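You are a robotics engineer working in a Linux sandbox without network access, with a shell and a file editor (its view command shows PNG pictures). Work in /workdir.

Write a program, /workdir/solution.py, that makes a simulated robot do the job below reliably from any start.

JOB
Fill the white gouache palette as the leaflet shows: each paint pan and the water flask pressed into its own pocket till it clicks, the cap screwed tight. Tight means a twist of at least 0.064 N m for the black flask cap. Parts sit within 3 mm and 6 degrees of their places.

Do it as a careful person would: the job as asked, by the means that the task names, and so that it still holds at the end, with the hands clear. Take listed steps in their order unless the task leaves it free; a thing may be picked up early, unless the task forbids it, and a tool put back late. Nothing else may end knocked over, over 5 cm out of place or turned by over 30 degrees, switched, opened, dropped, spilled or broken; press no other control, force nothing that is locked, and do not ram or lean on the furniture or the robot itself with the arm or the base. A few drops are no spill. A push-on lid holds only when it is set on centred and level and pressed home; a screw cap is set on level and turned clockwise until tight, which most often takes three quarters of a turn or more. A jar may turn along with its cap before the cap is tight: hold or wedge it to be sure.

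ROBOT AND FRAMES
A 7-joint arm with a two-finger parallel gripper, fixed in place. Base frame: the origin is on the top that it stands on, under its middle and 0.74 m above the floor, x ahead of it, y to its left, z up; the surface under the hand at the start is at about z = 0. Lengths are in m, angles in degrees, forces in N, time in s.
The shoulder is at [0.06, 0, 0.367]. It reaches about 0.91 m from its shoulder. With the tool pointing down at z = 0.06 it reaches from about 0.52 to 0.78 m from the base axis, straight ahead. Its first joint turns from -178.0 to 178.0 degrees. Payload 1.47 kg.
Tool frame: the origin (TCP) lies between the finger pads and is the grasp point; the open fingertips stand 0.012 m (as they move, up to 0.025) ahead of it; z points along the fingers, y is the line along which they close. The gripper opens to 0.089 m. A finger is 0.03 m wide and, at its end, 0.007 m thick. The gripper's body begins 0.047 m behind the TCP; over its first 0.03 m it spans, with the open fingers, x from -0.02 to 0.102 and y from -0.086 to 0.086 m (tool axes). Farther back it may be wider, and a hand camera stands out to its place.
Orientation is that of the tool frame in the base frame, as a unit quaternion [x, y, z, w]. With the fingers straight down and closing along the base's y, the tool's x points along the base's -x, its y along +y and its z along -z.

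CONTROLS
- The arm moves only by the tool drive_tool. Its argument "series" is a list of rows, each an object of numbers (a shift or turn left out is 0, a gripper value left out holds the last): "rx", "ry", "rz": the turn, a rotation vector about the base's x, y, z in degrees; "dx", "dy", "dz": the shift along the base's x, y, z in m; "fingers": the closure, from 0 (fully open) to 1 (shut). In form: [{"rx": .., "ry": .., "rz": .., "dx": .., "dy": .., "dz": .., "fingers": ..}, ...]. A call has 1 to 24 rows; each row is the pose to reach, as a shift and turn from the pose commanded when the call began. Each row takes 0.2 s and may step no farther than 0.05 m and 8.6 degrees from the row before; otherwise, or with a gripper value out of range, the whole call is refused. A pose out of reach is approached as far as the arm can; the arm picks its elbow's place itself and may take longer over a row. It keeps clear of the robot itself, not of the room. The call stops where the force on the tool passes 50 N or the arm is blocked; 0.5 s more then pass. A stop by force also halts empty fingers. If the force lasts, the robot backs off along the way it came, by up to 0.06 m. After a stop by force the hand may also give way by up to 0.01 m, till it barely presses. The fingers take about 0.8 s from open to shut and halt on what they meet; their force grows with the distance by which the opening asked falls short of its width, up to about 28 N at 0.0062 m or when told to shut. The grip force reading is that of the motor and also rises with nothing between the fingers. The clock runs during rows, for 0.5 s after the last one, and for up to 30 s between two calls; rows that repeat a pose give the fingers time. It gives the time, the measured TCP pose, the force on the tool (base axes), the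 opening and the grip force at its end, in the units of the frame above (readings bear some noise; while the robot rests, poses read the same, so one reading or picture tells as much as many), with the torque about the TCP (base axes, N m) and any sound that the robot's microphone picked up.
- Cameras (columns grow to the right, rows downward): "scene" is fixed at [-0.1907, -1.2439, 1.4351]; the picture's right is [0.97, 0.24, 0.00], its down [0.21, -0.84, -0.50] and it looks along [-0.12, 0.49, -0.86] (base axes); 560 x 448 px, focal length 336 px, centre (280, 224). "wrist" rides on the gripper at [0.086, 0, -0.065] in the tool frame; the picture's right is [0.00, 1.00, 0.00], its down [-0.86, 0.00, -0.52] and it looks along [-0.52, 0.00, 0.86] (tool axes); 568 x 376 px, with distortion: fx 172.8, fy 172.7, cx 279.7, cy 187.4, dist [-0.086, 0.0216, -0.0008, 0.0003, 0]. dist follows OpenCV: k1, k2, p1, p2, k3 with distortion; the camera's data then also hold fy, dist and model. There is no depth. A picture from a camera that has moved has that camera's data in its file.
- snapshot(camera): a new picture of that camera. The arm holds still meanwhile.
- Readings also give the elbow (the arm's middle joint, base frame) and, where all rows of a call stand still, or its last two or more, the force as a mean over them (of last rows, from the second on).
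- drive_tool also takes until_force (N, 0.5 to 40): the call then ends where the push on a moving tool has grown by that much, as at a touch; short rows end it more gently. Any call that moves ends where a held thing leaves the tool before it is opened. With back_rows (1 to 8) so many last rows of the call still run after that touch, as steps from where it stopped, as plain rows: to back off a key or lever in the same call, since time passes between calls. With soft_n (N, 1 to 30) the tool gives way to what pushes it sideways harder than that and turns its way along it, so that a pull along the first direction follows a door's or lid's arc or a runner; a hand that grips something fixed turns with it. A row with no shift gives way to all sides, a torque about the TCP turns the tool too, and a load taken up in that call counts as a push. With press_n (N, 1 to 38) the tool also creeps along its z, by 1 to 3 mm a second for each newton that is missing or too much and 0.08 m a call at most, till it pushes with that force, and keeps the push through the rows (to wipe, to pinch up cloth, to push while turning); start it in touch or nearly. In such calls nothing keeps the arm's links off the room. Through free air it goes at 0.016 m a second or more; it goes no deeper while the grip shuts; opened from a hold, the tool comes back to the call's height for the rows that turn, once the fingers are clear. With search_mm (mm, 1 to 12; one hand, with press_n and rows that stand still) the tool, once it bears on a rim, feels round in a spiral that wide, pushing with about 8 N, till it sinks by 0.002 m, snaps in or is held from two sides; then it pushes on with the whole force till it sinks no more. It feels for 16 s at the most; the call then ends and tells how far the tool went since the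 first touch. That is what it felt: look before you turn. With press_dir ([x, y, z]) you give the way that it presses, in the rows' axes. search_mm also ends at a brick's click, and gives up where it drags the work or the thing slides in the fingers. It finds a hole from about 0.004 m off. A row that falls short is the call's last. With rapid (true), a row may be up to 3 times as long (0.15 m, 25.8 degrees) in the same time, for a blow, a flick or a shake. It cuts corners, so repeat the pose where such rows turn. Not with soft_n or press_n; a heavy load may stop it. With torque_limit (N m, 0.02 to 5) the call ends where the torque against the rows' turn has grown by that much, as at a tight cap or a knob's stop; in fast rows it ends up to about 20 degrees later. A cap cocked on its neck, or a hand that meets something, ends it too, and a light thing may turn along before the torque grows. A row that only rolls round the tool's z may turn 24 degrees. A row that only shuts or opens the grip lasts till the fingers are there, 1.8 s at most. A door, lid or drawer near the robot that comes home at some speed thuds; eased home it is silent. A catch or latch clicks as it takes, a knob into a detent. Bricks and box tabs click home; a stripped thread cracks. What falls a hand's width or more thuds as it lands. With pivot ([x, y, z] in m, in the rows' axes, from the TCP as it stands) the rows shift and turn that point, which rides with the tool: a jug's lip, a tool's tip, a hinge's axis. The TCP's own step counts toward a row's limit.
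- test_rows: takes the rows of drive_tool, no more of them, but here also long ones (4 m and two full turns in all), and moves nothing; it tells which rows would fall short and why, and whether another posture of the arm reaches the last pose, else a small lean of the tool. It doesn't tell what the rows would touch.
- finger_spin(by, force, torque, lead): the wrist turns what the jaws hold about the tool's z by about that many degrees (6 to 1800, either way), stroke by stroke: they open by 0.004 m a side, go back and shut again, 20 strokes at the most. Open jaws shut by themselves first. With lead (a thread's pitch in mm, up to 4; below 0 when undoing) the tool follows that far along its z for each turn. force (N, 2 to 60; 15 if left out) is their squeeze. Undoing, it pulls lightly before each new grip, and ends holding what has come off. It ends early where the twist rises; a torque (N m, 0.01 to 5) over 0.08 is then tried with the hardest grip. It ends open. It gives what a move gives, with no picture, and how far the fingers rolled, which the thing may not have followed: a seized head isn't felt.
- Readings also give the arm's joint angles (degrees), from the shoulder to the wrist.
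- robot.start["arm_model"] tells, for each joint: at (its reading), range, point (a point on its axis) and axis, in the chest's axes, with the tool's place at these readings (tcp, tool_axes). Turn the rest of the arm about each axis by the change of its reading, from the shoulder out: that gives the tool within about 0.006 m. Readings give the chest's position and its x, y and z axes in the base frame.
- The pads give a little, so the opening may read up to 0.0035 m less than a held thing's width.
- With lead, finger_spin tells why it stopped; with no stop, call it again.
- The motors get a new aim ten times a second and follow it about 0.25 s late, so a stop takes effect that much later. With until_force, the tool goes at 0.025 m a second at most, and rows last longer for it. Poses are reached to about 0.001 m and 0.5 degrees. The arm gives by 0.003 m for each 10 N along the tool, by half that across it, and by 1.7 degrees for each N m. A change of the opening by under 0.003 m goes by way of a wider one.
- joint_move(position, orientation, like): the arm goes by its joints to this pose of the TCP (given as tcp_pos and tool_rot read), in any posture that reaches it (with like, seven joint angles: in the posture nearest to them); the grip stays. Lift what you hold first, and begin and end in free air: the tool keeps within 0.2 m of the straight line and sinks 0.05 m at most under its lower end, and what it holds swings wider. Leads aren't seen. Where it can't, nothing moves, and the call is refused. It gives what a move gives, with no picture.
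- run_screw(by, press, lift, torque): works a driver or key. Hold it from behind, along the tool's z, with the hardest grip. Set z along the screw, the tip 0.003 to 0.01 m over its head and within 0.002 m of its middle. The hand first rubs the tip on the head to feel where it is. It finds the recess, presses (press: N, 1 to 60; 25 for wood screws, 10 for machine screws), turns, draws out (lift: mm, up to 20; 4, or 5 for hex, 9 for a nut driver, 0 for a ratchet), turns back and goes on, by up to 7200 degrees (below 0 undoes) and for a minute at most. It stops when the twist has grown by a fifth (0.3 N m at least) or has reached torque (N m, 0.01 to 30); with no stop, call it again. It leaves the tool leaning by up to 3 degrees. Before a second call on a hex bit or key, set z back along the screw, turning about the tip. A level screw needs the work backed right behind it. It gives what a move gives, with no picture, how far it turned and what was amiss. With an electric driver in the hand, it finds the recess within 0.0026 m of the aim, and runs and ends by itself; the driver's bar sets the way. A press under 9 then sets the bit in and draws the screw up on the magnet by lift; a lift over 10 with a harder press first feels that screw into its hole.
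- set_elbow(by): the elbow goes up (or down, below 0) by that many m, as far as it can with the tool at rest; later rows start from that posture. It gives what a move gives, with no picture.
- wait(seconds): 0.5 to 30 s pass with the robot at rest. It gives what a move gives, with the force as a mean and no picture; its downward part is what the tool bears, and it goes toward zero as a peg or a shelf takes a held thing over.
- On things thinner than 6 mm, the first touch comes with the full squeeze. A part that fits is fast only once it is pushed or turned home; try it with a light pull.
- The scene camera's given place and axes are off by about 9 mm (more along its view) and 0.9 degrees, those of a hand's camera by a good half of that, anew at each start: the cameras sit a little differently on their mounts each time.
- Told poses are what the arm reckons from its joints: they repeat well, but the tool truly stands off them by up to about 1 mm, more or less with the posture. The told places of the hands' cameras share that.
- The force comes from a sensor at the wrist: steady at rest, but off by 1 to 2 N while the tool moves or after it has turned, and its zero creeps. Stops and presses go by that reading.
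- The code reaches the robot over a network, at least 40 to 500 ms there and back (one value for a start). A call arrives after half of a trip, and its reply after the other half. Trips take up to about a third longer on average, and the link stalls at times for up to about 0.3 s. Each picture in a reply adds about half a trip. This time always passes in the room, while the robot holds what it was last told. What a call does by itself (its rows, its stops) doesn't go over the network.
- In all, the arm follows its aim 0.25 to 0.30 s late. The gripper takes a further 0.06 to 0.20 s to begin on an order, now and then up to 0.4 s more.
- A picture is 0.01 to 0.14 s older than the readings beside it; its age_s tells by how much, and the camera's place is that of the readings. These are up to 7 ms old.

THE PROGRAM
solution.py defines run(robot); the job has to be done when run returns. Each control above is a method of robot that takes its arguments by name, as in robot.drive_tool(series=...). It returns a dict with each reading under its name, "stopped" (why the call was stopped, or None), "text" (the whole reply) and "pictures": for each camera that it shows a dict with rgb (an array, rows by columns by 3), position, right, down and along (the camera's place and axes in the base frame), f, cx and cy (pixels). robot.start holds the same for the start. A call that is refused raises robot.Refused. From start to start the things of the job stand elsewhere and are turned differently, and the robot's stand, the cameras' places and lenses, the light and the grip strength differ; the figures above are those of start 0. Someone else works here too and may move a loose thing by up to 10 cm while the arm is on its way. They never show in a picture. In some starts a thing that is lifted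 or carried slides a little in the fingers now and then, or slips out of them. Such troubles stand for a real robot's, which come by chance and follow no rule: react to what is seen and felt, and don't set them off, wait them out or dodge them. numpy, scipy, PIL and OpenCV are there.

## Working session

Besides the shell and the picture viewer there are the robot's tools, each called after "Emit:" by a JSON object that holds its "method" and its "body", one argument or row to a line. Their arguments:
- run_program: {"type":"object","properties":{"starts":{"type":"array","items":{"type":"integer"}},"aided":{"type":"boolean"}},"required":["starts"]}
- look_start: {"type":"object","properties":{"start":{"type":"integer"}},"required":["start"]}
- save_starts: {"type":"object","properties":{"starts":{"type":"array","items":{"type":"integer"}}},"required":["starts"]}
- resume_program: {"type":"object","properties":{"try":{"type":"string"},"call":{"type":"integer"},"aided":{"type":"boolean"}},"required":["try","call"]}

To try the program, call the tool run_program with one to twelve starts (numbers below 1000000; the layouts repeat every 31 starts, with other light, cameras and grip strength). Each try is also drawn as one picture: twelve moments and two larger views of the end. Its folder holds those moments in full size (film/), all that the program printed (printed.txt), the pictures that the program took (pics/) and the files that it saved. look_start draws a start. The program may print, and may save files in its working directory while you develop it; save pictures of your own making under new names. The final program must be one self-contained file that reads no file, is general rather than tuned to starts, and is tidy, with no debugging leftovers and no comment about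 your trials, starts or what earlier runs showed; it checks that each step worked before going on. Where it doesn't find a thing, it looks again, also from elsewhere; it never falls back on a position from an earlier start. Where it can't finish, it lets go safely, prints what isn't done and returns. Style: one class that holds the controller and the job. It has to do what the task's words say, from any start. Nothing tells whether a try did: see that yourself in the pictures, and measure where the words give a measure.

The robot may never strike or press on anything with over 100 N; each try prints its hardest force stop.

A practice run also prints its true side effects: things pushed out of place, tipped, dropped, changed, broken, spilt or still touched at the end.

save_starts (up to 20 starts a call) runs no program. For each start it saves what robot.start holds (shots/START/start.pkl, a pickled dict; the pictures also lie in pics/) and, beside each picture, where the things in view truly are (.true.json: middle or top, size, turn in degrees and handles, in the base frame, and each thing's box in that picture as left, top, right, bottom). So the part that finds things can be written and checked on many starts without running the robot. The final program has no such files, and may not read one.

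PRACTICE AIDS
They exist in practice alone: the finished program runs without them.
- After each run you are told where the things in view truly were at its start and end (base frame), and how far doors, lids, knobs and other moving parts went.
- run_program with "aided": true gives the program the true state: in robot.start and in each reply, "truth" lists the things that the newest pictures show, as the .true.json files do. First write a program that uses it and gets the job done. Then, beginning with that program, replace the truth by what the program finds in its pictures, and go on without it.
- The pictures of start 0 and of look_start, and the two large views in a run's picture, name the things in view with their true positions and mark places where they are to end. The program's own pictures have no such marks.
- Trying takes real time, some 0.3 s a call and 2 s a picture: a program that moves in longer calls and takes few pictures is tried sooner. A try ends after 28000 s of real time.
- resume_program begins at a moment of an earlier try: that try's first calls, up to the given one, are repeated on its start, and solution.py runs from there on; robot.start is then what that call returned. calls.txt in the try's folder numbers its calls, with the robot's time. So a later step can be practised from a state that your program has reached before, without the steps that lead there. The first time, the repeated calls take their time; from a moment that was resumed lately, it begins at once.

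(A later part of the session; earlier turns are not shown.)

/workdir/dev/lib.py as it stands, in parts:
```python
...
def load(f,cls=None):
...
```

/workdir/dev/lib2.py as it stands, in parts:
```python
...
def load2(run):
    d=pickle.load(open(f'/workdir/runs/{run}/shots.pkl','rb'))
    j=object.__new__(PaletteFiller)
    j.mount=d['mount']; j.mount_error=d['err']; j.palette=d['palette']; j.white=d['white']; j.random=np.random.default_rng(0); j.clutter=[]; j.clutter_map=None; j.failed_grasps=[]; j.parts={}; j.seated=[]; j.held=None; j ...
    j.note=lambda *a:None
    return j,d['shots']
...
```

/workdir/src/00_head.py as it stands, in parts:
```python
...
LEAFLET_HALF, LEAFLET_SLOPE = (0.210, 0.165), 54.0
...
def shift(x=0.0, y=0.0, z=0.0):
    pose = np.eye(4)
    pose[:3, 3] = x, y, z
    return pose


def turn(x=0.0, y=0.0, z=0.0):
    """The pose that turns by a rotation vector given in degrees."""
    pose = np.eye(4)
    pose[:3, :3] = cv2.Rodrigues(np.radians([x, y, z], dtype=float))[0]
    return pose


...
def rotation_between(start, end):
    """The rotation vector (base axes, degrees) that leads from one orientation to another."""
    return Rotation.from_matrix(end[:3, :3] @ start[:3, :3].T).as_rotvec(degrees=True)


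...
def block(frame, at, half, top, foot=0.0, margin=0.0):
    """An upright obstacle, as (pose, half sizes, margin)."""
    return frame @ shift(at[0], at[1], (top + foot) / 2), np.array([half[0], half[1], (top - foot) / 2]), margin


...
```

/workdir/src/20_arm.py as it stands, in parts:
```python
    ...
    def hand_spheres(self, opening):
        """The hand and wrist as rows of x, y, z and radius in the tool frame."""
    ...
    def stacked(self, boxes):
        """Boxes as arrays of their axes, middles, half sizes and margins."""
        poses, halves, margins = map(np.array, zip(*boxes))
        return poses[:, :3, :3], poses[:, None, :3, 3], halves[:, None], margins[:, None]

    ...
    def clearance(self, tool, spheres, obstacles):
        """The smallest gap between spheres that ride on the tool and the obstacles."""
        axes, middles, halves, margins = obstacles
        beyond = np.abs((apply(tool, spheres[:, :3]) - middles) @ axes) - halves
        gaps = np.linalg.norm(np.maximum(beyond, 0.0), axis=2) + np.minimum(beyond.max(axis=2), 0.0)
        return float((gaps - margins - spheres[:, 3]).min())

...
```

```bash
cd /workdir; cat src/30_cam.py src/40_palette.py; cat dev/t_when.py dev/t_leafgap.py dev/build.sh dev/lib2.py; ls runs | tail -30
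```

```text
    # ------------------------------------------------------------------ camera

    def told_camera(self, picture):
        """The camera's pose as the robot tells it."""
        camera = shift(*picture["position"])
        axes = np.array([picture["right"], picture["down"], picture["along"]]).T
        camera[:3, :3] = Rotation.from_matrix(axes).as_matrix()
        return camera

    def as_view(self, picture, on_hand=True):
        """A picture with its camera's data, and the last row that the fingers and what they hold leave free."""
        camera = self.told_camera(picture)
        view = SimpleNamespace(rgb=picture["rgb"].astype(np.float32), told=camera,
                               focal=np.array([picture["f"], picture.get("fy", picture["f"])]),
                               centre=np.array([picture["cx"], picture["cy"]]), dist=picture.get("dist", np.zeros(5)))
        in_the_way = [[0.016, 0.0, 0.026]]
        if self.held:
            in_the_way += list(apply(self.held.in_hand, SHAPES[self.held.name].points))
        view.last_row = self.project(view, apply(self.tool, in_the_way))[:, 1].min() - 3.0 if on_hand else len(view.rgb)
        return view

    def shoot(self):
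        self.last_view = self.as_view(self.robot.snapshot(camera="wrist")["pictures"]["wrist"])
        return self.last_view

    def eye(self, view):
        """Where the camera stood."""
        return (view.told @ self.mount_error)[:3, 3]

    def project(self, view, points, mount_error=None):
        """Pixel positions of points; those behind or far beside the camera land outside the picture."""
        camera = view.told @ (self.mount_error if mount_error is None else mount_error)
        local = apply(inverse(camera), points)
        x, y = np.moveaxis(np.clip(local[..., :2] / np.maximum(local[..., 2:], 1e-6), -3.0, 3.0), -1, 0)
        k1, k2, p1, p2, k3 = view.dist
        r2 = x * x + y * y
        gain = 1 + r2 * (k1 + r2 * (k2 + r2 * k3))
        bent = (x * gain + 2 * p1 * x * y + p2 * (r2 + 2 * x * x), y * gain + 2 * p2 * x * y + p1 * (r2 + 2 * y * y))
        return np.stack(bent, axis=-1) * view.focal + view.centre

    def in_sight(self, view, pixels, margin=2.0):
        """Which pixels lie in the picture and above the fingers."""
        x, y = pixels[..., 0], pixels[..., 1]
        return (x > margin) & (x < view.rgb.shape[1] - 1 - margin) & (y > margin) & (y < view.last_row - margin)

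    def top_view(self, view, frame, half, cell):
        """The picture laid out on a frame's xy plane (columns along x, rows along y), and where it is valid."""
        x, y = (np.arange(-round(h / cell), round(h / cell) + 1) * cell for h in half)
        pixels = self.project(view, apply(frame, np.stack([*np.meshgrid(x, y), np.zeros((len(y), len(x)))], -1)))
        image = cv2.remap(view.rgb, pixels.astype(np.float32), None, cv2.INTER_LINEAR, borderMode=cv2.BORDER_REPLICATE)
        return image, self.in_sight(view, pixels)

    def blocked(self, eye, target, size, obstacles):
        """Whether something stands between an eye and a thing of that size."""
        shares = np.linspace(0.3, 0.9, 7)[:, None]
        return self.clearance(np.eye(4), np.c_[target + (eye - target) * shares, size * (1 - shares)], obstacles) < 0

    def look_at(self, target, height, cost=lambda tool, eye: 0.0):
        """Take a picture of a point from about that height above it, with the hand pointing down."""
        spheres, obstacles = self.moving_spheres(), self.obstacles()
        options = []
        for yaw, ahead, aside, rise in itertools.product(range(0, 360, 15), (0.1, 0.4), (-0.8, -0.4, 0, 0.4, 0.8),
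                                                         (1.0, 1.3)):
            tool = pointing_down(yaw)
            eye = target + apply(tool, [ahead, aside, -1.0]) * height * rise
            tool = placed(tool, eye - apply(tool, self.mount[:3, 3]))
            effort = distance(tool[:3, 3], self.tool[:3, 3]) + angle_between(tool[:3, 0], self.tool[:3, 0]) / 400
            options.append((cost(tool, eye) + effort + 2 * aside ** 4 + 2 * (rise - 1), (tool, eye)))

        def surcharge(option):
            tool, eye = option
            if self.strain(tool) > 1.0 or self.clearance(tool, spheres, obstacles) < 0.015:
                return np.inf
            return (2 * self.strain(tool) + abs(self.posture(tool).roll - self.reply["joint angles"][6]) / 800
                    + 5.0 * self.blocked(eye, target, 0.025, obstacles))

        self.travel((tool, (), None) for _, (tool, _) in cheapest_first(by_cost(options), surcharge))
        return self.shoot()

    # ------------------------------------------------------------------ palette

    def seat(self, name):
        """Where a part belongs."""
        if name == "cap":
            return self.seat("flask") @ shift(z=CAP_HEIGHT)
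        return self.palette @ shift(*POCKETS[name].at, PLATE_TOP + HALF[name][2])

    def palette_pattern(self, cell):
        """The palette's brightness as seen from above, with a strip of the board round it."""
        x, y = np.meshgrid(*(np.arange(-round(h / cell), round(h / cell) + 1) * cell for h in (0.15, 0.08)))
        layers = [((0, 0), half, 0.6) for half in CLEATS_HALF] + [((0, 0), PLATE_HALF, 1.0)]
        layers += [(wall.at, np.add(wall.half, 0.001), 0.2) for wall in (PAN_FRAME, FLASK_FRAME)]
        layers += [(pocket.at, np.subtract(pocket.half, 0.001), 0.5 if name in self.seated else 0.9)
                   for name, pocket in POCKETS.items()]
        pattern = np.full(x.shape, 0.4)
        for at, half, brightness in layers:
            cover = (np.clip((half[0] - abs(x - at[0])) / cell + 0.5, 0, 1)
                     * np.clip((half[1] - abs(y - at[1])) / cell + 0.5, 0, 1))
            pattern += cover * (brightness - pattern)
        return cv2.GaussianBlur(pattern.astype(np.float32), (0, 0), 0.7)

    def match_palette(self, view, around, reach, yaws, cell):
        """The palette pose within reach of a frame that best explains a picture, and its correlation."""
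        image, valid = self.top_view(view, around @ shift(z=0.021), (reach + 0.17,) * 2, cell)
        grey = image.mean(axis=2)
        grey[~valid] = np.median(grey[valid]) if valid.any() else 0.0
        pattern, middle = self.palette_pattern(cell), (len(grey) - 1) / 2
        best = (-1.0, around)
        for yaw in yaws:
            turned = cv2.warpAffine(grey, cv2.getRotationMatrix2D((middle, middle), float(yaw), 1.0), grey.shape,
                                    borderMode=cv2.BORDER_REPLICATE)
            _, score, _, corner = cv2.minMaxLoc(cv2.matchTemplate(turned, pattern, cv2.TM_CCOEFF_NORMED))
            if score > best[0]:
                offset = (np.add(corner, (np.array(pattern.shape[::-1]) - 1) / 2) - middle) * cell
                best = (score, around @ turn(z=yaw) @ shift(*offset))
        return best

    def palette_edges(self, eye):
        """Points on the palette's bright-to-dark outlines as seen from eye (palette frame).

        Returns the points, the directions along the outlines and the directions to their bright sides.
        """
        outlines = [(pocket, -1, 0.4) for name, pocket in POCKETS.items() if name not in self.seated]
        outlines += [(PAN_FRAME, 1, 0.9), (FLASK_FRAME, 1, 0.8)]
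        outlines += [(SimpleNamespace(at=(0, 0), half=PLATE_HALF, top=PLATE_TOP), -1, 0.9)]
        edges = []
        for (outline, facing, span), axis, side in itertools.product(outlines, (0, 1), (-1, 1)):
            along, bright = np.eye(3)[1 - axis], np.eye(3)[axis] * side * facing
            middle = np.r_[outline.at, 0.0] + np.eye(3)[axis] * side * outline.half[axis]
            wall_is_seen = (eye - middle) @ bright > 0
            if outline.top == PLATE_TOP and not wall_is_seen:
                continue
            middle[2] = PLATE_TOP if wall_is_seen else outline.top
            length = outline.half[1 - axis] * span
            edges += [(middle + along * step, along, bright)
                      for step in np.linspace(-length, length, int(length / 0.004) + 2)]
        edges = np.array(edges)
        for name in self.seated:
            middle = apply(inverse(self.palette), self.seat(name)[:3, 3])
            edges = edges[~hidden(edges[:, 0], eye[None], middle, HALF[name] + 0.0015)[0]]
        return np.moveaxis(edges, 1, 0)

    def measure_edges(self, view, palette, reach):
        """Palette points, the pixels where their outlines show, the normals of these, and how many should show."""
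        points, along, bright = self.palette_edges(apply(inverse(palette), self.eye(view)))
        pixels, ahead, aside = (self.project(view, apply(palette, points + 0.001 * way))
                                for way in (0.0, along, bright))
        normals = (ahead - pixels)[:, ::-1] * [-1, 1]
        normals /= np.linalg.norm(normals, axis=1, keepdims=True) + 1e-9
        normals *= np.sign(((aside - pixels) * normals).sum(axis=1, keepdims=True))
        steps = np.arange(-reach - 0.75, reach + 0.76, 0.25)
        probes = pixels[:, None] + normals[:, None] * steps[:, None]
        profiles = map_coordinates(view.rgb.mean(axis=2), [probes[..., 1], probes[..., 0]], mode="nearest")
        slopes = profiles[:, 4:] - profiles[:, :-4]
        peak = slopes[:, 1:-1].argmax(axis=1) + 1
        before, top, after = (slopes[np.arange(len(peak)), peak + step] for step in (-1, 0, 1))
        offsets = steps[peak + 2] + 0.125 * (before - after) / np.minimum(before - 2 * top + after, -1e-6)
        in_sight = self.in_sight(view, pixels, reach)
        good = in_sight & (top > 15.0) & (np.abs(offsets) < reach)
        return points[good], (pixels + normals * offsets[:, None])[good], normals[good], in_sight.sum()

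    def fit_palette(self, views, guesses, calibrate):
        """Fit the palette's pose, and with calibrate the camera's mount too, to outlines in the pictures.

        The unknowns are the palette's shift and turn, a bias of the outlines, and the camera's shift and turn.
        Tells whether enough outline points agree; only then is the result kept.
        """
        def unpack(x):
            palette = guesses[0] @ shift(*x[:2] / 1000) @ turn(z=x[2])
            return palette, shift(*x[4:7] / 1000) @ turn(*x[7:]) if calibrate else self.mount_error

        def misfit(x):
            palette, error = unpack(x)
            return np.concatenate([((self.project(view, apply(palette, points), error) - pixels) * normals).sum(axis=1)
                                   + x[3] for view, (points, pixels, normals, _) in zip(views, edges)]
                                  + [np.repeat(x * stiffness, 25)])

        stiffness = np.repeat([0.01, 0.1, 0.08, 0.6], [3, 1, 3, 3]) if calibrate else np.array([0.1, 0.1, 0.3, 0.3])
        edges = [self.measure_edges(view, guess, 3.0) for view, guess in zip(views, guesses)]
        solution = least_squares(misfit, np.zeros(len(stiffness)), loss="soft_l1", f_scale=1.0).x
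        solution = least_squares(misfit, solution, loss="cauchy", f_scale=0.4).x
        agreeing = np.abs(misfit(solution)[:-25 * len(solution)]) < 0.7
        self.note("palette fit", solution.round(2), agreeing.sum(), sum(edge[3] for edge in edges))
        if agreeing.sum() < 0.5 * sum(edge[3] for edge in edges):
            return False
        self.palette, self.mount_error = unpack(solution)
        return True

    def find_palette(self):
        """Look from high up where the scene camera suggests the palette, then all round, until it shows."""
        scene = self.as_view(self.robot.start["pictures"]["scene"], on_hand=False)
        places = [self.match_palette(scene, shift(x=0.4), 0.55, range(0, 360, 5), 0.005)[1][:3, 3]]
        places += [apply(turn(z=angle), [0.5, 0.0, 0.0]) for angle in (0, -30, 30, -60, 60)]
        self.rise(0.35)
        for place in places:
            view = self.look_at(place, 0.41)
            _, palette = self.match_palette(view, shift(*place), 0.4, range(0, 360, 5), 0.005)
            score, palette = self.match_palette(view, palette, 0.02, np.r_[-5:6, 175:186], 0.002)
            self.note("palette match", round(score, 2), palette[:2, 3].round(3), palette[:2, 0].round(2))
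            if score > 0.7:
                self.palette, self.leaflet = palette, palette @ shift(y=0.15)
                views = self.calibrate()
                if views:
                    return [view] + views
        raise RuntimeError("the palette was not found")

    def calibrate(self):
        """Look at the palette from all round, to learn both its pose and how the camera sits on the hand."""
        views, guesses = [], []
        first = 120.0 if self.reply["joint angles"][6] > 0 else -120.0
        middle = apply(self.palette, [0.0, -0.01, PLATE_TOP])
        for roll, side in zip(np.linspace(first, -first, 4), (1, -1, 1, -1)):
            view = self.look_at(middle, 0.18, lambda tool, eye: abs(wrap(self.posture(tool).roll - roll)) / 60
                                + 10 * abs((eye - middle) @ tool[:3, 1] - 0.07 * side))
            score, guess = self.match_palette(view, self.palette, 0.03, np.arange(-3, 3.1, 0.5), 0.0015)
            self.note("palette match", round(score, 2))
            if score > 0.6:
                views.append(view)
                guesses.append(guess)
        fitted = (len(views) > 2 and self.fit_palette(views, guesses, True)
                  and self.fit_palette(views, [self.palette] * len(views), True))
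        return views if fitted else []

exec(open('/workdir/dev/lib2.py').read())
run,thing=sys.argv[1:3]
j,S=load2(run); last=None; lt=0
for x in S:
    for t in x['truth'] or []:
        if thing in t['name']:
            c=np.array(t['centre'])
            if last is None or distance(c,last)>0.0008: print('between',lt,x['t'],x['tag'],x['step'],c,t['yaw'],t.get('tilt'),'model',x['leaflet'] is not None and thing=='leaflet' and (apply(x['leaflet']@turn(x=LEAFLET_SLOPE),[0,0.165,0]).round(3),round(np.degrees(np.arctan2(x['leaflet'][1,0],x['leaflet'][0,0])),1)))
            last=c; lt=x['t']
exec(open('/workdir/dev/lib2.py').read())
import os
for r in sorted(glob.glob('runs/04[24]_*')+glob.glob('runs/039_*')):
    j,S=load2(r[5:]); d=pickle.load(open(r+'/shots.pkl','rb')); j.arm_model=d['arm_model']
    t=next((t for x in S for t in x['truth'] or [] if 'leaflet' in t['name']),None)
    if t is None: continue
    L=shift(*t['centre'][:2])@turn(z=t['yaw'])@shift(y=-0.097)
    ob=j.stacked([block(L@turn(x=LEAFLET_SLOPE),(0,LEAFLET_HALF[1]),LEAFLET_HALF,0.0,foot=-0.2)])
    sp=j.hand_spheres(0.0889); out=[]
    for n,(j0,t0,path,j1,ok) in enumerate(d['drives'][:16]):
        g=[j.clearance(p,sp,ob) for p in path]; k=int(np.argmin(g))
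        if g[k]<0.015: out.append((n,round(g[k],3),path[k][:3,3].round(2).tolist()))
    print(r[5:],(apply(inverse(j.palette),L[:3,3])[:2]*1e3).round(),out)
cd /workdir; cat src/[0-8]*.py dev/tail.py $@ > solution.py; python -m py_compile solution.py
exec(open('/workdir/dev/lib.py').read())
def load2(run):
    d=pickle.load(open(f'/workdir/runs/{run}/shots.pkl','rb'))
    j=object.__new__(PaletteFiller)
    j.mount=d['mount']; j.mount_error=d['err']; j.palette=d['palette']; j.white=d['white']; j.random=np.random.default_rng(0); j.clutter=[]; j.clutter_map=None; j.failed_grasps=[]; j.parts={}; j.seated=[]; j.held=None; j.reply=dict(t=0); j.leaflet=j.palette@shift(y=0.15)
    j.note=lambda *a:None
    return j,d['shots']
def at_shot(j,x):
    j.tool=x['tool']; j.held=x['held'] and SimpleNamespace(**x['held'],grip=SimpleNamespace())
    if x['palette'] is not None: j.palette=x['palette']; j.leaflet=x['leaflet']
    j.parts=dict(x['parts']); j.seated=list(x['seated']); j.clutter=list(x['clutter']); j.reply={'t':x['t'],'gripper_width':x['w'],'joint angles':x['j']}
    v=j.as_view(x['pic']); v.truth={t['name']:t for t in x['truth'] or []}; v.tag=x['tag']
    return v
039_start85
040_start115
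041_start115
042_start115
042_start200
042_start201
042_start202
042_start204
042_start206
042_start207
042_start218
042_start219
042_start226
042_start227
042_start229
043_start310
043_start314
043_start315
043_start316
043_start318
043_start321
043_start323
043_start333
043_start334
043_start335
043_start338
043_start339
044_start333
044_start334
044_start335
```

```bash
cd /workdir; cat src/50_detect.py src/60_plan.py
```

```text
    # ------------------------------------------------------------------ surroundings

    def balance_white(self, views):
        """Take the light's colour from the grey board, and its strength from the white palette."""
        def typical(at, half):
            tops = [self.top_view(view, self.palette @ at, half, 0.004) for view in views]
            return np.median(np.vstack([image[valid] for image, valid in tops]), axis=0)

        grey = typical(shift(z=BOARD_TOP), (BOARD_HALF[0], 0.18))
        self.white = grey / grey.mean() * typical(shift(y=0.02, z=PLATE_TOP), (0.06, 0.025)).mean()

    def tones(self, image):
        """Lightness, saturation and hue."""
        red, green, blue = np.moveaxis(image / self.white, -1, 0)
        light = (red + green + blue) / 3 + 0.02
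        colour = ((red - green) / np.sqrt(2) + 1j * (red + green - 2 * blue) / np.sqrt(6)) / light
        return light, np.abs(colour), np.angle(colour, deg=True)

    def table_grid(self, cell):
        """The palette-frame x and y of the cells that top views of the whole work area have."""
        return np.meshgrid(*(np.arange(-round(h / cell), round(h / cell) + 1) * cell for h in WORK_AREA))

    def blend(self, views, height, cell, measure):
        """The mean of a measure taken on top views of the work area, the nearer views counting more."""
        x, y = self.table_grid(cell)
        total, weights = 0.0, 0.02
        for view in views:
            image, valid = self.top_view(view, self.palette @ shift(z=height), WORK_AREA, cell)
            eye = apply(inverse(self.palette), self.eye(view)) - UP * height
            weight = (0.1 * eye[2] ** 2 / ((x - eye[0]) ** 2 + (y - eye[1]) ** 2 + eye[2] ** 2) ** 2) ** 2
            weight *= cv2.erode(valid.astype(np.uint8), np.ones((9, 9)))
            total, weights = total + weight * measure(image), weights + weight
        return (total / weights).astype(np.float32)

    def match_leaflet(self, views):
        """The leaflet's pose by the bright edge of its foot, and how much better that fits than the pose known."""
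        def foot_edge(image):
            light = np.log(cv2.blur(image.mean(axis=2), (5, 1)) + 5.0)
            return np.clip(np.roll(light, -3, axis=0) - light, 0.0, 0.2) - 0.1

        cell = 0.002
        x, y = self.table_grid(cell)
        evidence = np.where(y > BOARD_HALF[1] + 0.017, self.blend(views, 0.0, cell, foot_edge), np.float32(-0.03))
        middle, known = (np.array(x.shape[::-1]) - 1) / 2, inverse(self.palette) @ self.leaflet
        options, if_unmoved = [], -1.0
        for yaw in np.arange(-15.0, 15.1, 0.5):
            turned = cv2.warpAffine(evidence, cv2.getRotationMatrix2D(tuple(middle), yaw, 1.0), x.shape[::-1])
            last = apply(turn(z=-yaw), known[:3, 3])
            change = (np.abs(x - last[0]) + 3 * np.abs(y - last[1])
                      + angle_between(known[:3, 0], turn(z=yaw)[:3, 0]) / 200)
            score = cv2.blur(turned, (round(2 * LEAFLET_HALF[0] / cell), 1)) - 0.05 * change - y * 0.03
            best = np.unravel_index(score.argmax(), score.shape)
            options.append((score[best], yaw, x[best], y[best]))
            if_unmoved = score[change < 0.025].max(initial=if_unmoved)
        score, yaw, *place = max(options)
        return self.palette @ turn(z=yaw) @ shift(*place), score - if_unmoved

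    def track_leaflet(self, views):
        """If close pictures speak against the leaflet's known place, find it anew from high up."""
        if self.match_leaflet(views)[1] > 0.004:
            self.note("SETBACK? leaflet in doubt")
            self.rise(0.3)
            self.leaflet, _ = self.match_leaflet(views + [self.look_at(apply(self.leaflet, [0.0, -0.03, 0.0]), 0.37)])

    def find_clutter(self, views):
        """Keep boxes round all large coloured things on the grey table.

        A second top view, at their height, tells them from the stretch of table that they only hide.
        """
        def colour(image):
            return np.where(self.tones(image)[1] > 0.14, 1.0, -1.5)

        cell = 0.005
        x, y = self.table_grid(cell)
        coloured = np.array([self.blend(views, height, cell, colour) for height in (0.0, CLUTTER_TOP)])
        before = coloured if self.clutter_map is None else self.clutter_map
        self.clutter_map = np.where(np.abs(coloured) > np.minimum(np.abs(before), 0.3), coloured, before)
        mask = (self.clutter_map > 0).all(axis=0) & ((np.abs(x) > BOARD_HALF[0]) | (y < -BOARD_HALF[1]))
        mask = cv2.morphologyEx(cv2.medianBlur(mask.astype(np.uint8), 3), cv2.MORPH_OPEN,
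                                cv2.getStructuringElement(cv2.MORPH_ELLIPSE, (11, 11)))
        self.clutter = []
        for outline in cv2.findContours(mask, cv2.RETR_EXTERNAL, cv2.CHAIN_APPROX_SIMPLE)[0]:
            middle, size, yaw = cv2.minAreaRect(outline)
            frame = self.palette @ shift(*np.multiply(middle, cell) - WORK_AREA) @ turn(z=yaw)
            half = np.multiply(size, cell / 2)
            self.clutter += [block(frame, (0, 0), half, CLUTTER_TOP, margin=0.007),
                             block(frame, (0, 0), np.maximum(half - 0.025, 0.0), CLUTTER_TOP + 0.05, margin=0.005)]

    # ------------------------------------------------------------------ spotting the parts

    def paint(self, name, image):
        """How far each pixel has a part's colour, from 0 to 1."""
        light, saturation, hue = self.tones(image)
        if name not in PANS:
            shade = 0.6 - light if name == "cap" else light - 0.25
            return np.clip(shade / 0.12, 0, 1) * np.clip((0.3 - saturation) / 0.1, 0, 1)
        paint, tolerance, least, most = PAINTS[name]
        return (np.exp(-(wrap(hue - paint) / tolerance) ** 4) * np.clip(3 * saturation / least - 2.2, 0, 1)
                * np.clip((most - saturation) / 0.1, 0, 1))

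    def likeness(self, name, image):
        """A measure in which a part stands out from what lies round it."""
        if name in PANS:
            return self.paint(name, image)
        light, saturation, hue = self.tones(image)
        if name == "cap":
            return -1.2 * np.log(light) - 5.0 * np.maximum(saturation - 0.08, 0.0)
        tint = saturation * np.cos(np.radians(hue - FLASK_HUE))
        return np.log(light) + 4.0 * np.clip(tint, -0.05, 0.15) - 4.0 * np.maximum(saturation - 0.22, 0.0)

    def sightings(self, name, views, look):
        """Places where something of a part's size stands out with the look of a part, the likeliest first."""
        cell, size, height = 0.003, float(np.linalg.norm(HALF[name])), BOARD_TOP / 2 + HALF[name][2]
        ring = [np.round(turn(z=angle)[:2, 0] * (size + 0.012) / cell).astype(int) for angle in range(0, 360, 30)]

        def standing_out(image):
            likeness = self.likeness(look, cv2.GaussianBlur(image, (0, 0), 0.7)).astype(np.float32)
            middle, near = (cv2.GaussianBlur(likeness, (0, 0), blur / cell) for blur in (0.3 * size, 0.004))
            return np.clip(middle - np.sort([np.roll(near, step, axis=(0, 1)) for step in ring], axis=0)[-3], -0.2, 1.0)

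        response = self.blend(views, height + 0.3 * HALF[name][2], cell, standing_out)
        x, y = self.table_grid(cell)
        peaks = (response == cv2.dilate(response, np.ones((13, 13)))) & (response > 0.05)
        x, y, response = x[peaks], y[peaks], response[peaks]
        on_palette = (np.abs(x) < PLATE_HALF[0]) & (np.abs(y) < PLATE_HALF[1])
        places = apply(self.palette, np.c_[x, y, height + PLATE_TOP * on_palette])
        if look not in PANS:
            response[on_palette] *= 0.5
        for other, pose in self.parts.items():
            response[np.linalg.norm(places[:, :2] - pose[:2, 3], axis=1) < 0.017] *= 1.0 if other == name else 0.3
        return [place for place in places[np.argsort(-response)] if self.is_vacant(name, place)]

    def is_vacant(self, name, place):
        """Whether a part could be at a place: in front of the leaflet, and where no other thing is known to be."""
        x, y, _ = apply(inverse(self.leaflet), place)
        return (not (abs(x) < LEAFLET_HALF[0] + 0.02 and y > -0.003)
                and all(distance(place, pose[:3, 3]) > 0.012 for other, pose in self.parts.items() if other != name)
                and all((np.abs(apply(inverse(pose), place)) > half)[:2].any()
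                        for pose, half, _ in self.clutter + STAND[1:]))

    # ------------------------------------------------------------------ planning a grasp

    def grips(self, name, pose):
        """Ways to hold a part that lies so, each with a cost for how weak or slanted it is.

        The fingers close along the y axis of the part's frame turned by `spin`. They may lean round that axis,
        stand aside, bite less deep, and as a last resort meet the part's faces at a skew. `cover` is how much
        of a face they touch, compared with a square grip. Only a square grip can take a part to its seat.
        """
        level, top = GRIP_LEVEL[name], min(HALF[name][2], FLASK_SHOULDER)
        offsets = np.array(list(itertools.product(np.arange(-4, 5) * 0.005, (0.0, -0.005, -0.0025, 0.003))))
        spins, weakness = (range(0, 360, 30), 8.0) if name == "cap" else (range(0, 360, 90), 3.0)
        for spin, lean, skew in itertools.product(spins, range(-180, 180, 6), (0, -9, 9, -18, 18)):
            aim = turn(z=spin) @ shift(z=level) @ turn(y=180.0 + lean) @ turn(x=skew)
            slant = angle_between(-(pose @ aim)[:3, 2], UP)
            if slant >= 64.0:
                continue
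            across, width = (0.005, 0.03) if name == "cap" else np.abs(turn(z=spin)[:2, :2] @ HALF[name][:2]) * [1, 2]
            heights = np.linspace(-HALF[name][2], top, 21) * 0.95 - level
            face = np.reshape(np.meshgrid(np.linspace(-0.93, 0.93, 15) * across, heights), (2, -1))
            along_x, along_z = turn(y=180.0 + lean)[np.ix_((0, 2), (0, 2))].T @ face
            along_z += width / 2 * np.sin(np.radians(abs(skew)))
            covers = np.mean((np.abs(along_x - offsets[:, :1]) < 0.014) & (along_z < offsets[:, 1:]), axis=1)
            covers /= np.mean((np.abs(face[0]) < 0.014) & (face[1] > 0))
            for (aside, bite), cover in zip(offsets[covers > 0.2], covers[covers > 0.2]):
                cost = (weakness * max(0.0, 1 - cover) ** 2 + 12 * max(0.0, 0.45 - cover) + np.sqrt(abs(skew))
                        + 40 * (abs(aside) + abs(bite)) + abs(lean) / 150 + 0.4 * (slant / 45) ** 2)
                square = lean == skew == aside == 0 and -0.003 < bite <= 0 and (name not in PANS or spin % 180 == 0)
                yield cost, SimpleNamespace(tool=aim @ shift(x=aside, z=bite - fingertip_reach(width)), width=width,
                                            play=GRIP_PLAY + abs(skew) / 3000, spin=spin, lean=lean, square=square,
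                                            kind=(width, lean, skew, aside, bite))

    def awkwardness(self, tool, grip, obstacles):
        """A cost for gripping or letting go at a pose, from the room round the hand and the arm's strain."""
        spheres = self.hand_spheres(grip.width + grip.play)
        gap = self.clearance(tool, np.vstack([spheres, self.hand_spheres(grip.width)]), obstacles)
        if gap < LEAST_GAP:
            return np.inf
        strain = max(self.strain(tool), self.strain(tool @ shift(z=-STAND_OFF)))
        if strain > 2.5:
            return np.inf
        on_the_way = np.vstack([spheres - [0, 0, back, 0] for back in (0.003, 0.006, 0.01, 0.015, 0.025, STAND_OFF)])
        gap = min(gap, self.clearance(tool, on_the_way, obstacles))
        if gap < LEAST_GAP:
            return np.inf
        roomy = self.clearance(tool, spheres[spheres[:, 2] < 0.0], obstacles)
        return (max(0.0, 0.0055 - gap) / 0.002) ** 2 + 30 * max(0.0, 0.018 - roomy) + 2 * strain

    def free_spots(self, name, obstacles):
        """The two best level places with room to set a part down and take it up again."""
        x, y = self.table_grid(0.03)
        beyond = np.maximum(np.abs(x) - BOARD_HALF[0], np.abs(y) - BOARD_HALF[1])
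        usable = (np.abs(beyond) > 0.04) & (np.abs(x) < BOARD_HALF[0] + 0.05) & (y > -0.23) & (y < 0.07)
        spots = apply(self.palette, np.c_[x[usable], y[usable], np.where(beyond[usable] < 0, BOARD_TOP, 0.0)])
        things, here = self.raised(obstacles), self.parts.get(name, self.tool)[:3, 3]

        def cost(spot):
            near, far = (self.clearance(shift(*spot), np.array([[0.0, 0.0, z, 0.0]]), things) for z in (0.015, 0.1))
            return (60 * max(0.0, 0.07 - near) + 8 * max(0.0, 0.14 - far)
                    + 8 * max(0.0, abs(distance(spot[:2], SHOULDER[:2]) - 0.47) - 0.07)
                    + distance(spot, here) + distance(spot, self.seat(name)[:3, 3]))

        ranked = sorted(spots, key=cost)
        return [ranked[0], next(spot for spot in ranked if distance(spot, ranked[0]) > 0.12)]

    def destinations(self, name, grip, roll, spots, obstacles):
        """Poses to take a held part to, as (cost, (pose, is its seat)), the best first.

        A part that cannot go straight to its seat is set down upright, or so little tipped that it sinks
        upright, or failing that on its side. One that lies upside down in a tight place is first moved as it is.
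        """
        options = []
        if grip.square:
            for yaw in range(0, 360, 30 if name == "cap" else 180):
                pose = self.seat(name) @ turn(z=yaw)
                eye = apply(inverse(self.palette) @ pose @ grip.tool, self.mount[:3, 3])
                options.append((2.0 * distance(eye[:2], (0.03, -0.02)), (pose, True)))
        tips = [(0, UPRIGHT_REGRIP), (-90, LYING_REGRIP), (90, LYING_REGRIP), (180, INVERTED_REGRIP)]
        tips += [(tip, UPRIGHT_REGRIP + abs(tip) / 12) for tip in (-36, -24, -12, 12, 24, 36) if name != "flask"]
        for tip, cost in tips:
            attitude = turn(y=tip) @ turn(z=-grip.spin)
            resting = placed(attitude, UP * self.depth_below(name, attitude))
            spheres = self.hand_spheres(grip.width)
            if (apply(resting @ grip.tool, spheres[:, :3])[:, 2] - spheres[:, 3]).min() < 0.001:
                continue
            for (number, spot), yaw in itertools.product(enumerate(spots), range(0, 360, 30)):
                pose = shift(*spot) @ turn(z=yaw) @ resting
                sideways = abs(unit((spot - SHOULDER) * [1, 1, 0]) @ turn(z=yaw)[:3, 0])
                options.append((cost + 0.3 * number + 2 * sideways * (abs(tip) == 90), (pose, False)))

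        def surcharge(option):
            pose, is_seat = option
            tool = pose @ grip.tool
            turning = abs(self.posture(tool).roll - roll) / 300
            if not is_seat:
                return turning + self.awkwardness(tool, grip, obstacles)
            fits = self.clearance(tool, self.hand_spheres(grip.width), obstacles) > 0.0
            return turning + self.strain(tool) if fits else np.inf

        return cheapest_first(by_cost(options), surcharge)

    def plan_grasps(self, name):
        """Grips for a located part, the best first, counting in what each lets the hand do next."""
        pose, obstacles = self.parts[name], self.obstacles(skip=name)
        spots, onward_costs = self.free_spots(name, obstacles), {}

        def least_onward(grip):
            return 0.0 if grip.square else UPRIGHT_REGRIP + max(abs(grip.lean) - 40, 0) / 16

        def taking(grip):
            tool = pose @ grip.tool
            failures = sum(is_near(tool, failed, 0.012, 15.0) for failed in self.failed_grasps)
            return self.awkwardness(tool, grip, obstacles) + 2.5 * failures

        def bringing(grip):
            roll = self.posture(pose @ grip.tool).roll
            if grip.square or grip.kind not in onward_costs:
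                onward_costs[grip.kind] = next(self.destinations(name, grip, roll, spots, obstacles), (np.inf,))[0]
            return onward_costs[grip.kind] - least_onward(grip) + abs(roll - self.reply["joint angles"][6]) / 1000

        options = by_cost((cost + least_onward(grip), grip) for cost, grip in self.grips(name, pose))
        return cheapest_first(cheapest_first(options, taking), bringing)
```

```bash
cd /workdir; ls runs/044_start335 runs/044_start335/film; python dev/t_when.py 044_start335 leaflet; head -30 runs/044_start335/calls.txt | cut -c1-220; cat dev/tail.py; sed -n 1,400p src/55_fit.py | grep -n "def \|survey" 
```

```text
runs/044_start335:
calls.txt
film
film.png
log.txt
pics
printed.txt
shots.pkl
solution.py

runs/044_start335/film:
00_0s.png
01_30s.png
02_52s.png
03_87s.png
04_108s.png
05_133s.png
06_157s.png
07_197s.png
08_231s.png
09_286s.png
10_335s.png
11_449s.png
between 0 2.8 find_palette yellow [ 0.541 -0.263  0.133] -90.0 0 model False
between 38.9 54.0 survey yellow [ 0.546 -0.261  0.133] -90.0 0 model (array([ 0.527, -0.308,  0.133]), np.float64(-90.0))
1 1.1 s drive_tool
2 1.1 s test_rows
3 2.8 s drive_tool
4 2.9 s snapshot
5 3.3 s test_rows
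6 6.0 s drive_tool
7 6.1 s snapshot
8 6.4 s test_rows
9 9.6 s drive_tool
10 9.7 s snapshot
11 9.9 s test_rows
12 12.6 s drive_tool
13 12.6 s snapshot
14 12.9 s test_rows
15 16.1 s drive_tool
16 16.2 s snapshot
17 16.7 s test_rows
18 21.5 s drive_tool
19 22.3 s drive_tool
20 22.3 s snapshot
21 22.5 s test_rows
22 26.1 s drive_tool
23 26.2 s snapshot
24 26.4 s test_rows
25 30.1 s drive_tool
26 30.2 s snapshot
27 30.4 s test_rows
28 33.0 s drive_tool
29 33.0 s snapshot
30 33.3 s test_rows

import pickle,time,traceback
NAMES={n:n+' paint pan' for n in PANS}; NAMES.update(flask='water flask',cap='black flask cap')
class Dev(PaletteFiller):
    def shoot(self):
        import sys
        r=self.robot.snapshot(camera='wrist'); f=sys._getframe(1); tag=f.f_code.co_name
        while tag in('look_at','look_twice'): f=f.f_back; tag=f.f_code.co_name
        self.shots.append(dict(tag=tag,step=STEPS[min(len(self.seated),7)],t=self.reply['t'],pic=r['pictures']['wrist'],tool=self.tool,truth=r.get('truth'),w=self.reply['gripper_width'],j=self.reply['joint angles'],held=self.held and dict(name=self.held.name,in_hand=self.held.in_hand),palette=self.palette,parts=dict(self.parts),seated=list(self.seated),leaflet=self.leaflet,clutter=list(self.clutter)))
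        if r.get('heard'): self.note('SETBACK? heard in snapshot',r['heard'])
        for t in r.get('truth') or []:
            if self.held and t['name']==NAMES[self.held.name]:
                self.note('  TRUE in hand',((apply(inverse(self.tool),t['centre'])-self.held.in_hand[:3,3])*1e3).round(1),t.get('tilt'))
        self.last_view=self.as_view(r['pictures']['wrist'])
        return self.last_view
    def note(self,*words):
        self.log.write(' '.join([f"[{self.reply['t']:.0f}]",*map(str,words)])+'\n'); self.log.flush()
        if any(k in str(words[0]) for k in ('SETBACK','search','pressing again ','refused','spin','no look')): print(f"[{self.reply['t']:.0f}]",STEPS[min(len(self.seated),7)],*[str(w)[:90] for w in words])
    drives=[]
    def drive(self,path,**o):
        j0=self.reply['joint angles']; t0=self.tool; ok=PaletteFiller.drive(self,path,**o)
        if len(path)>4 and not o: self.drives.append((j0,t0,path,self.reply['joint angles'],ok))
        return ok
    def command(self,control,**a):
        r=PaletteFiller.command(self,control,**a)
        if r.get('heard'): self.note('  heard',r['heard'])
        if r['stopped'] and 'until_force' not in a: self.note('  stopped',control,r['stopped'])
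        return r
def run(robot):
    j=Dev(robot); j.shots=[]; j.log=open('log.txt','w')
    try: j.run()
    finally:
        print('catches',j.sounds.count('snap')-j.sounds.count('pop'),set(j.sounds),'cpu',round(time.process_time()),'shots',len(j.shots))
        pickle.dump(dict(new=True,shots=j.shots,palette=j.palette,err=j.mount_error,mount=j.mount,white=j.white,arm_model=j.arm_model,drives=j.drives),open('shots.pkl','wb'))
4:    def close_up(self, name, view, middle):
32:    def probes(self, name, close_up, poses):
39:        def facing(points, normals):
58:    def agreement(self, name, close_ups, poses, blur):
66:    def quality(self, name, close_ups, pose):
76:    def attitudes(self, name):
86:    def depth_below(self, name, poses):
93:    def first_guesses(self, name, close_ups, middle):
114:    def climb(self, name, close_ups, poses, schedule, freedom=np.eye(6), floor=None):
136:    def fit_near(self, name, views, pose):
144:    def floor_under(self, name, pose):
152:    def may_lean(self, name, pose):
159:    def fit_anew(self, name, views, middle):
179:    def shows_underside(self, views, pose):
186:    def views_of(self, name, views, place):
198:    def identify(self, name, views, expected=(), ruled_out=()):
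203:        def places():
225:    def survey(self, views, middle, half, limit):
233:        def seen_in(view):
238:        def gain(tool):
253:    def look_twice(self, aim, height):
259:    def look_closely(self, name):
261:        def shows_in_both(name):
275:    def locate(self, name):
289:                views, ruled_out = self.survey([], *areas.pop(0)), []
```

```bash
cd /workdir; python dev/t_leafgap.py; grep -n "def survey" -A32 src/55_fit.py
```

```text
039_start110 [  9. 164.] []
039_start112 [ 38. 168.] []
039_start115 [ -7. 155.] []
039_start116 [ -0. 162.] []
039_start117 [-32. 163.] []
039_start119 [ 39. 167.] []
039_start120 [-19. 149.] []
039_start123 [  8. 166.] []
039_start127 [  0. 165.] []
039_start131 [  6. 164.] []
039_start75 [ 27. 168.] []
039_start85 [ -2. 164.] []
042_start115 [ -8. 155.] []
042_start200 [-45. 167.] []
042_start201 [ 91. 154.] []
042_start202 [ 85. 166.] []
042_start204 [-37. 158.] []
042_start206 [ 14. 173.] []
042_start207 [ 67. 168.] []
042_start218 [  1. 164.] []
042_start219 [-48. 158.] []
042_start226 [-33. 156.] []
042_start227 [ -1. 164.] []
042_start229 [ -0. 164.] []
044_start333 [ -1. 166.] []
044_start334 [-34. 163.] []
044_start335 [-46. 163.] []
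225:    def survey(self, views, middle, half, limit):
226-        """Add pictures until an area (palette frame) has been seen twice all over, and learn what stands round it."""
227-        x, y = self.table_grid(0.04)
228-        area = (np.abs(x - middle[0]) <= half[0]) & (np.abs(y - middle[1]) <= half[1]) & (y < BOARD_HALF[1] + 0.06)
229-        spots = apply(self.palette, np.c_[x[area], y[area], np.full(area.sum(), 0.02)])
230-        spots = spots[[self.clearance(shift(*spot), np.zeros((1, 4)), self.stacked(STAND)) > 0.05
231-                       and distance(spot[:2], SHOULDER[:2]) < 0.9 for spot in spots]]
232-
233-        def seen_in(view):
234-            ways = self.eye(view) - spots
235-            ranges = np.linalg.norm(ways, axis=1)
236-            return self.in_sight(view, self.project(view, spots), 15.0) & (ways[:, 2] > 0.65 * ranges) & (ranges < 0.38)
237-
238-        def gain(tool):
239-            return need @ seen_in(SimpleNamespace(**{**vars(self.last_view), "told": tool @ self.mount}))
240-
241-        views, tried = list(views), np.zeros(len(spots))
242-        for _ in range(limit):
243-            need = np.maximum(2.0 - sum(seen_in(view) for view in views), 0.0) * 0.3 ** tried
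244-            crowding = np.exp(-np.linalg.norm(spots[:, None] - spots, axis=2) ** 2 / 0.12 ** 2) @ need
245-            if crowding.max(initial=0.0) < 1.5:
246-                break
247-            target = spots[np.argmax(crowding * (1 - 0.4 * np.linalg.norm(spots - self.tool[:3, 3], axis=1)))]
248-            tried += np.linalg.norm(spots - target, axis=1) < 0.07
249-            with contextlib.suppress(RuntimeError):
250-                views.append(self.look_at(target, 0.26, lambda tool, eye: -4 * gain(tool) / min(need.sum(), 60.0)))
251-        return views
252-
253-    def look_twice(self, aim, height):
254-        """Two pictures of a point from different sides."""
255-        first = self.look_at(aim, height)
256-        way = self.eye(first) - aim
257-        return [first, self.look_at(aim, height, lambda tool, eye: max(0.0, 38.0 - angle_between(eye - aim, way)) / 10)]
```

```bash
cd /workdir; cat > dev/t_335.py <<'E'
exec(open('/workdir/dev/lib2.py').read())
r='runs/044_start335'
j,S=load2(r[5:]); d=pickle.load(open(r+'/shots.pkl','rb')); j.arm_model=d['arm_model']
for x in S[:14]:
    t=[t for t in x['truth'] or [] if 'leaflet' in t['name']]
    print(x['t'],x['tag'],x['tool'][:3,3].round(2),t and (t[0]['centre'],t[0].get('size')))
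t=next((t for x in S for t in x['truth'] or [] if 'leaflet' in t['name']),None); print(t)
L=shift(*t['centre'][:2])@turn(z=t['yaw'])@shift(y=-0.097)
ob=j.stacked([block(L@turn(x=LEAFLET_SLOPE),(0,LEAFLET_HALF[1]),LEAFLET_HALF,0.0,foot=-0.2)])
sp=j.hand_spheres(0.0889)
for n,(j0,t0,path,j1,ok) in enumerate(d['drives'][:14]):
    g=[j.clearance(p,sp,ob) for p in path]; k=int(np.argmin(g))
    print(n,len(path),ok,t0[:3,3].round(2),path[-1][:3,3].round(2),round(g[k],3),path[k][:3,3].round(2),np.round(j0),np.round(j1))
E
python dev/t_335.py; sed -n 30,48p runs/044_start335/calls.txt
```

```text
2.8 find_palette [ 0.31 -0.29  0.35] ([0.541, -0.263, 0.133], [0.42, 0.193, 0.265])
6.0 calibrate [ 0.32 -0.22  0.13] ([0.541, -0.263, 0.133], [0.42, 0.193, 0.265])
9.6 calibrate [ 0.34 -0.29  0.13] ([0.541, -0.263, 0.133], [0.42, 0.193, 0.265])
12.6 calibrate [ 0.18 -0.34  0.13] ([0.541, -0.263, 0.133], [0.42, 0.193, 0.265])
16.1 calibrate [ 0.17 -0.31  0.13] ([0.541, -0.263, 0.133], [0.42, 0.193, 0.265])
22.3 survey [ 0.27 -0.53  0.21] ([0.541, -0.263, 0.133], [0.42, 0.193, 0.265])
26.1 survey [ 0.29 -0.14  0.22] ([0.541, -0.263, 0.133], [0.42, 0.193, 0.265])
30.1 survey [ 0.1  -0.45  0.22] []
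33.0 survey [ 0.3  -0.63  0.22] []
38.9 survey [ 0.35 -0.06  0.22] ([0.541, -0.263, 0.133], [0.42, 0.193, 0.265])
42.9 survey [ 0.02 -0.25  0.22] []
46.9 survey [ 0.26 -0.65  0.22] []
54.0 survey [0.44 0.03 0.22] ([0.546, -0.261, 0.133], [0.42, 0.193, 0.265])
73.9 look_closely [ 0.26 -0.33  0.1 ] ([0.546, -0.261, 0.133], [0.42, 0.193, 0.265])
{'name': 'gouache set leaflet', 'centre': [0.541, -0.263, 0.133], 'size': [0.42, 0.193, 0.265], 'yaw': -90.0, 'tilt': 0, 'foot_top_z': [0.0, 0.265]}
0 5 True [ 0.4  -0.22  0.35] [ 0.31 -0.29  0.35] 0.226 [ 0.4  -0.22  0.35] [-52. -15.  18. 128.   5.  66. 143.] [-57. -17.   8. 131.   3.  66. 129.]
1 10 True [ 0.31 -0.29  0.35] [ 0.32 -0.22  0.13] 0.152 [ 0.32 -0.22  0.13] [-57. -17.   8. 131.   3.  66. 129.] [-52.  -0.  12. 156.   0.  24. 125.]
2 13 True [ 0.32 -0.22  0.13] [ 0.34 -0.29  0.13] 0.112 [ 0.34 -0.29  0.13] [-52.  -0.  12. 156.   0.  24. 125.] [-58.  10.  11. 142.  -4.  28.  46.]
3 10 True [ 0.34 -0.29  0.13] [ 0.18 -0.34  0.13] 0.112 [ 0.34 -0.29  0.13] [-58.  10.  11. 142.  -4.  28.  46.] [-76.   2.   5. 153.  -0.  25. -40.]
4 13 True [ 0.18 -0.34  0.13] [ 0.17 -0.3   0.13] 0.244 [ 0.17 -0.33  0.13] [-76.   2.   5. 153.  -0.  25. -40.] [ -73.   -3.    3.  159.    0.   24. -115.]
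5 21 True [ 0.17 -0.31  0.13] [ 0.27 -0.53  0.22] 0.228 [ 0.27 -0.53  0.22] [ -73.   -3.    3.  159.    0.   24. -115.] [-68.  25.  -0. 102.   1.  52.   6.]
6 15 True [ 0.27 -0.53  0.21] [ 0.29 -0.14  0.22] 0.171 [ 0.33 -0.28  0.22] [-68.  25.  -0. 102.   1.  52.   6.] [-44. -31.  14. 165.   9.  46. -54.]
7 14 True [ 0.29 -0.14  0.22] [ 0.1  -0.45  0.22] 0.199 [ 0.29 -0.17  0.22] [-44. -31.  14. 165.   9.  46. -54.] [-69.   6. -16. 130.   3.  44. -88.]
8 10 True [ 0.1  -0.45  0.22] [ 0.3  -0.63  0.22] 0.234 [ 0.3  -0.63  0.22] [-69.   6. -16. 130.   3.  44. -88.] [-65.  48.  -7.  66.   5.  67. -72.]
9 22 True [ 0.3  -0.63  0.22] [ 0.35 -0.06  0.22] 0.086 [ 0.43 -0.31  0.22] [-65.  48.  -7.  66.   5.  67. -72.] [-25. -25.  15. 160.   9.  45. -48.]
10 14 True [ 0.35 -0.06  0.22] [ 0.02 -0.25  0.22] 0.157 [ 0.35 -0.06  0.22] [-25. -25.  15. 160.   9.  45. -48.] [-91. -35.  -9. 167.  -7.  48. -78.]
11 15 True [ 0.02 -0.25  0.22] [ 0.26 -0.65  0.22] 0.28 [ 0.26 -0.65  0.22] [-91. -35.  -9. 167.  -7.  48. -78.] [-71.  49.  -3.  62.   2.  68.  16.]
12 27 True [ 0.26 -0.65  0.22] [0.44 0.03 0.22] 0.025 [ 0.51 -0.19  0.22] [-71.  49.  -3.  62.   2.  68.  16.] [-14.  -7.  18. 144.   3.  42.  92.]
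13 15 True [0.44 0.03 0.22] [ 0.26 -0.33  0.1 ] 0.081 [ 0.44 -0.04  0.22] [-14.  -7.  18. 144.   3.  42.  92.] [-48.  14. -10. 146.   7.  21.  41.]
30 33.3 s test_rows
31 37.9 s drive_tool
32 38.9 s drive_tool
33 38.9 s snapshot
34 39.1 s test_rows
35 42.9 s drive_tool
36 43.0 s snapshot
37 43.2 s test_rows
38 46.9 s drive_tool
39 47.0 s snapshot
40 47.2 s test_rows
41 51.8 s drive_tool
42 54.0 s drive_tool
43 54.0 s snapshot
44 70.1 s test_rows
45 73.9 s drive_tool
46 73.9 s snapshot
47 74.1 s test_rows
48 76.5 s drive_tool
```

View /workdir/runs/044_start335/film/02_52s.png

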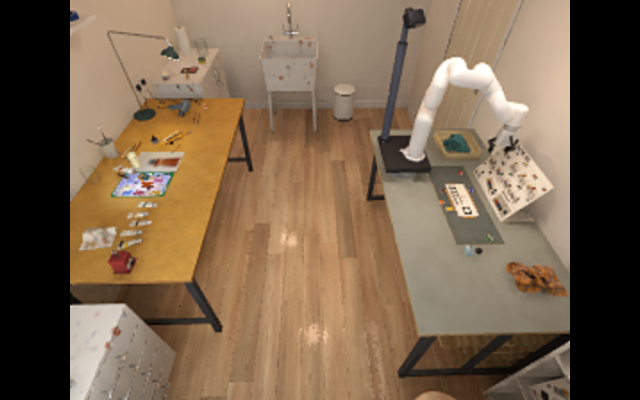

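```bash
cd /workdir; cat > dev/mk335.py <<'E'
import pickle,numpy as np
d=pickle.load(open('runs/044_start335/shots.pkl','rb'))
path=d['drives'][12][2]
src=''.join(open(f'src/{f}').read() for f in ['00_head.py'])
src+=f'''
PATH={np.array(path).round(5).tolist()}
def run(robot):
    r=robot.start
    for k,p in enumerate(map(np.array,PATH)):
        tool=shift(*r['tcp_pos']); tool[:3,:3]=Rotation.from_quat(r['tool_rot']).as_matrix()
        step=np.r_[p[:3,3]-tool[:3,3],rotation_between(tool,p)]
        r=robot.drive_tool(series=[dict(zip(("dx","dy","dz","rx","ry","rz"),map(float,step*s))) for s in (0.5,1,1)])
        out=''
        if k>=8:
            s=robot.snapshot(camera='scene')
            out=[t['centre'] for t in s.get('truth') or [] if 'leaflet' in t['name']]
        print(k,np.round(r['tcp_pos'],3),np.round(r['force'],1),np.round(r['wrist_torque'],2),r['stopped'],out)
'''
open('solution.py','w').write(src)
E
python dev/mk335.py; python -m py_compile solution.py
```

```text
(no output)
```

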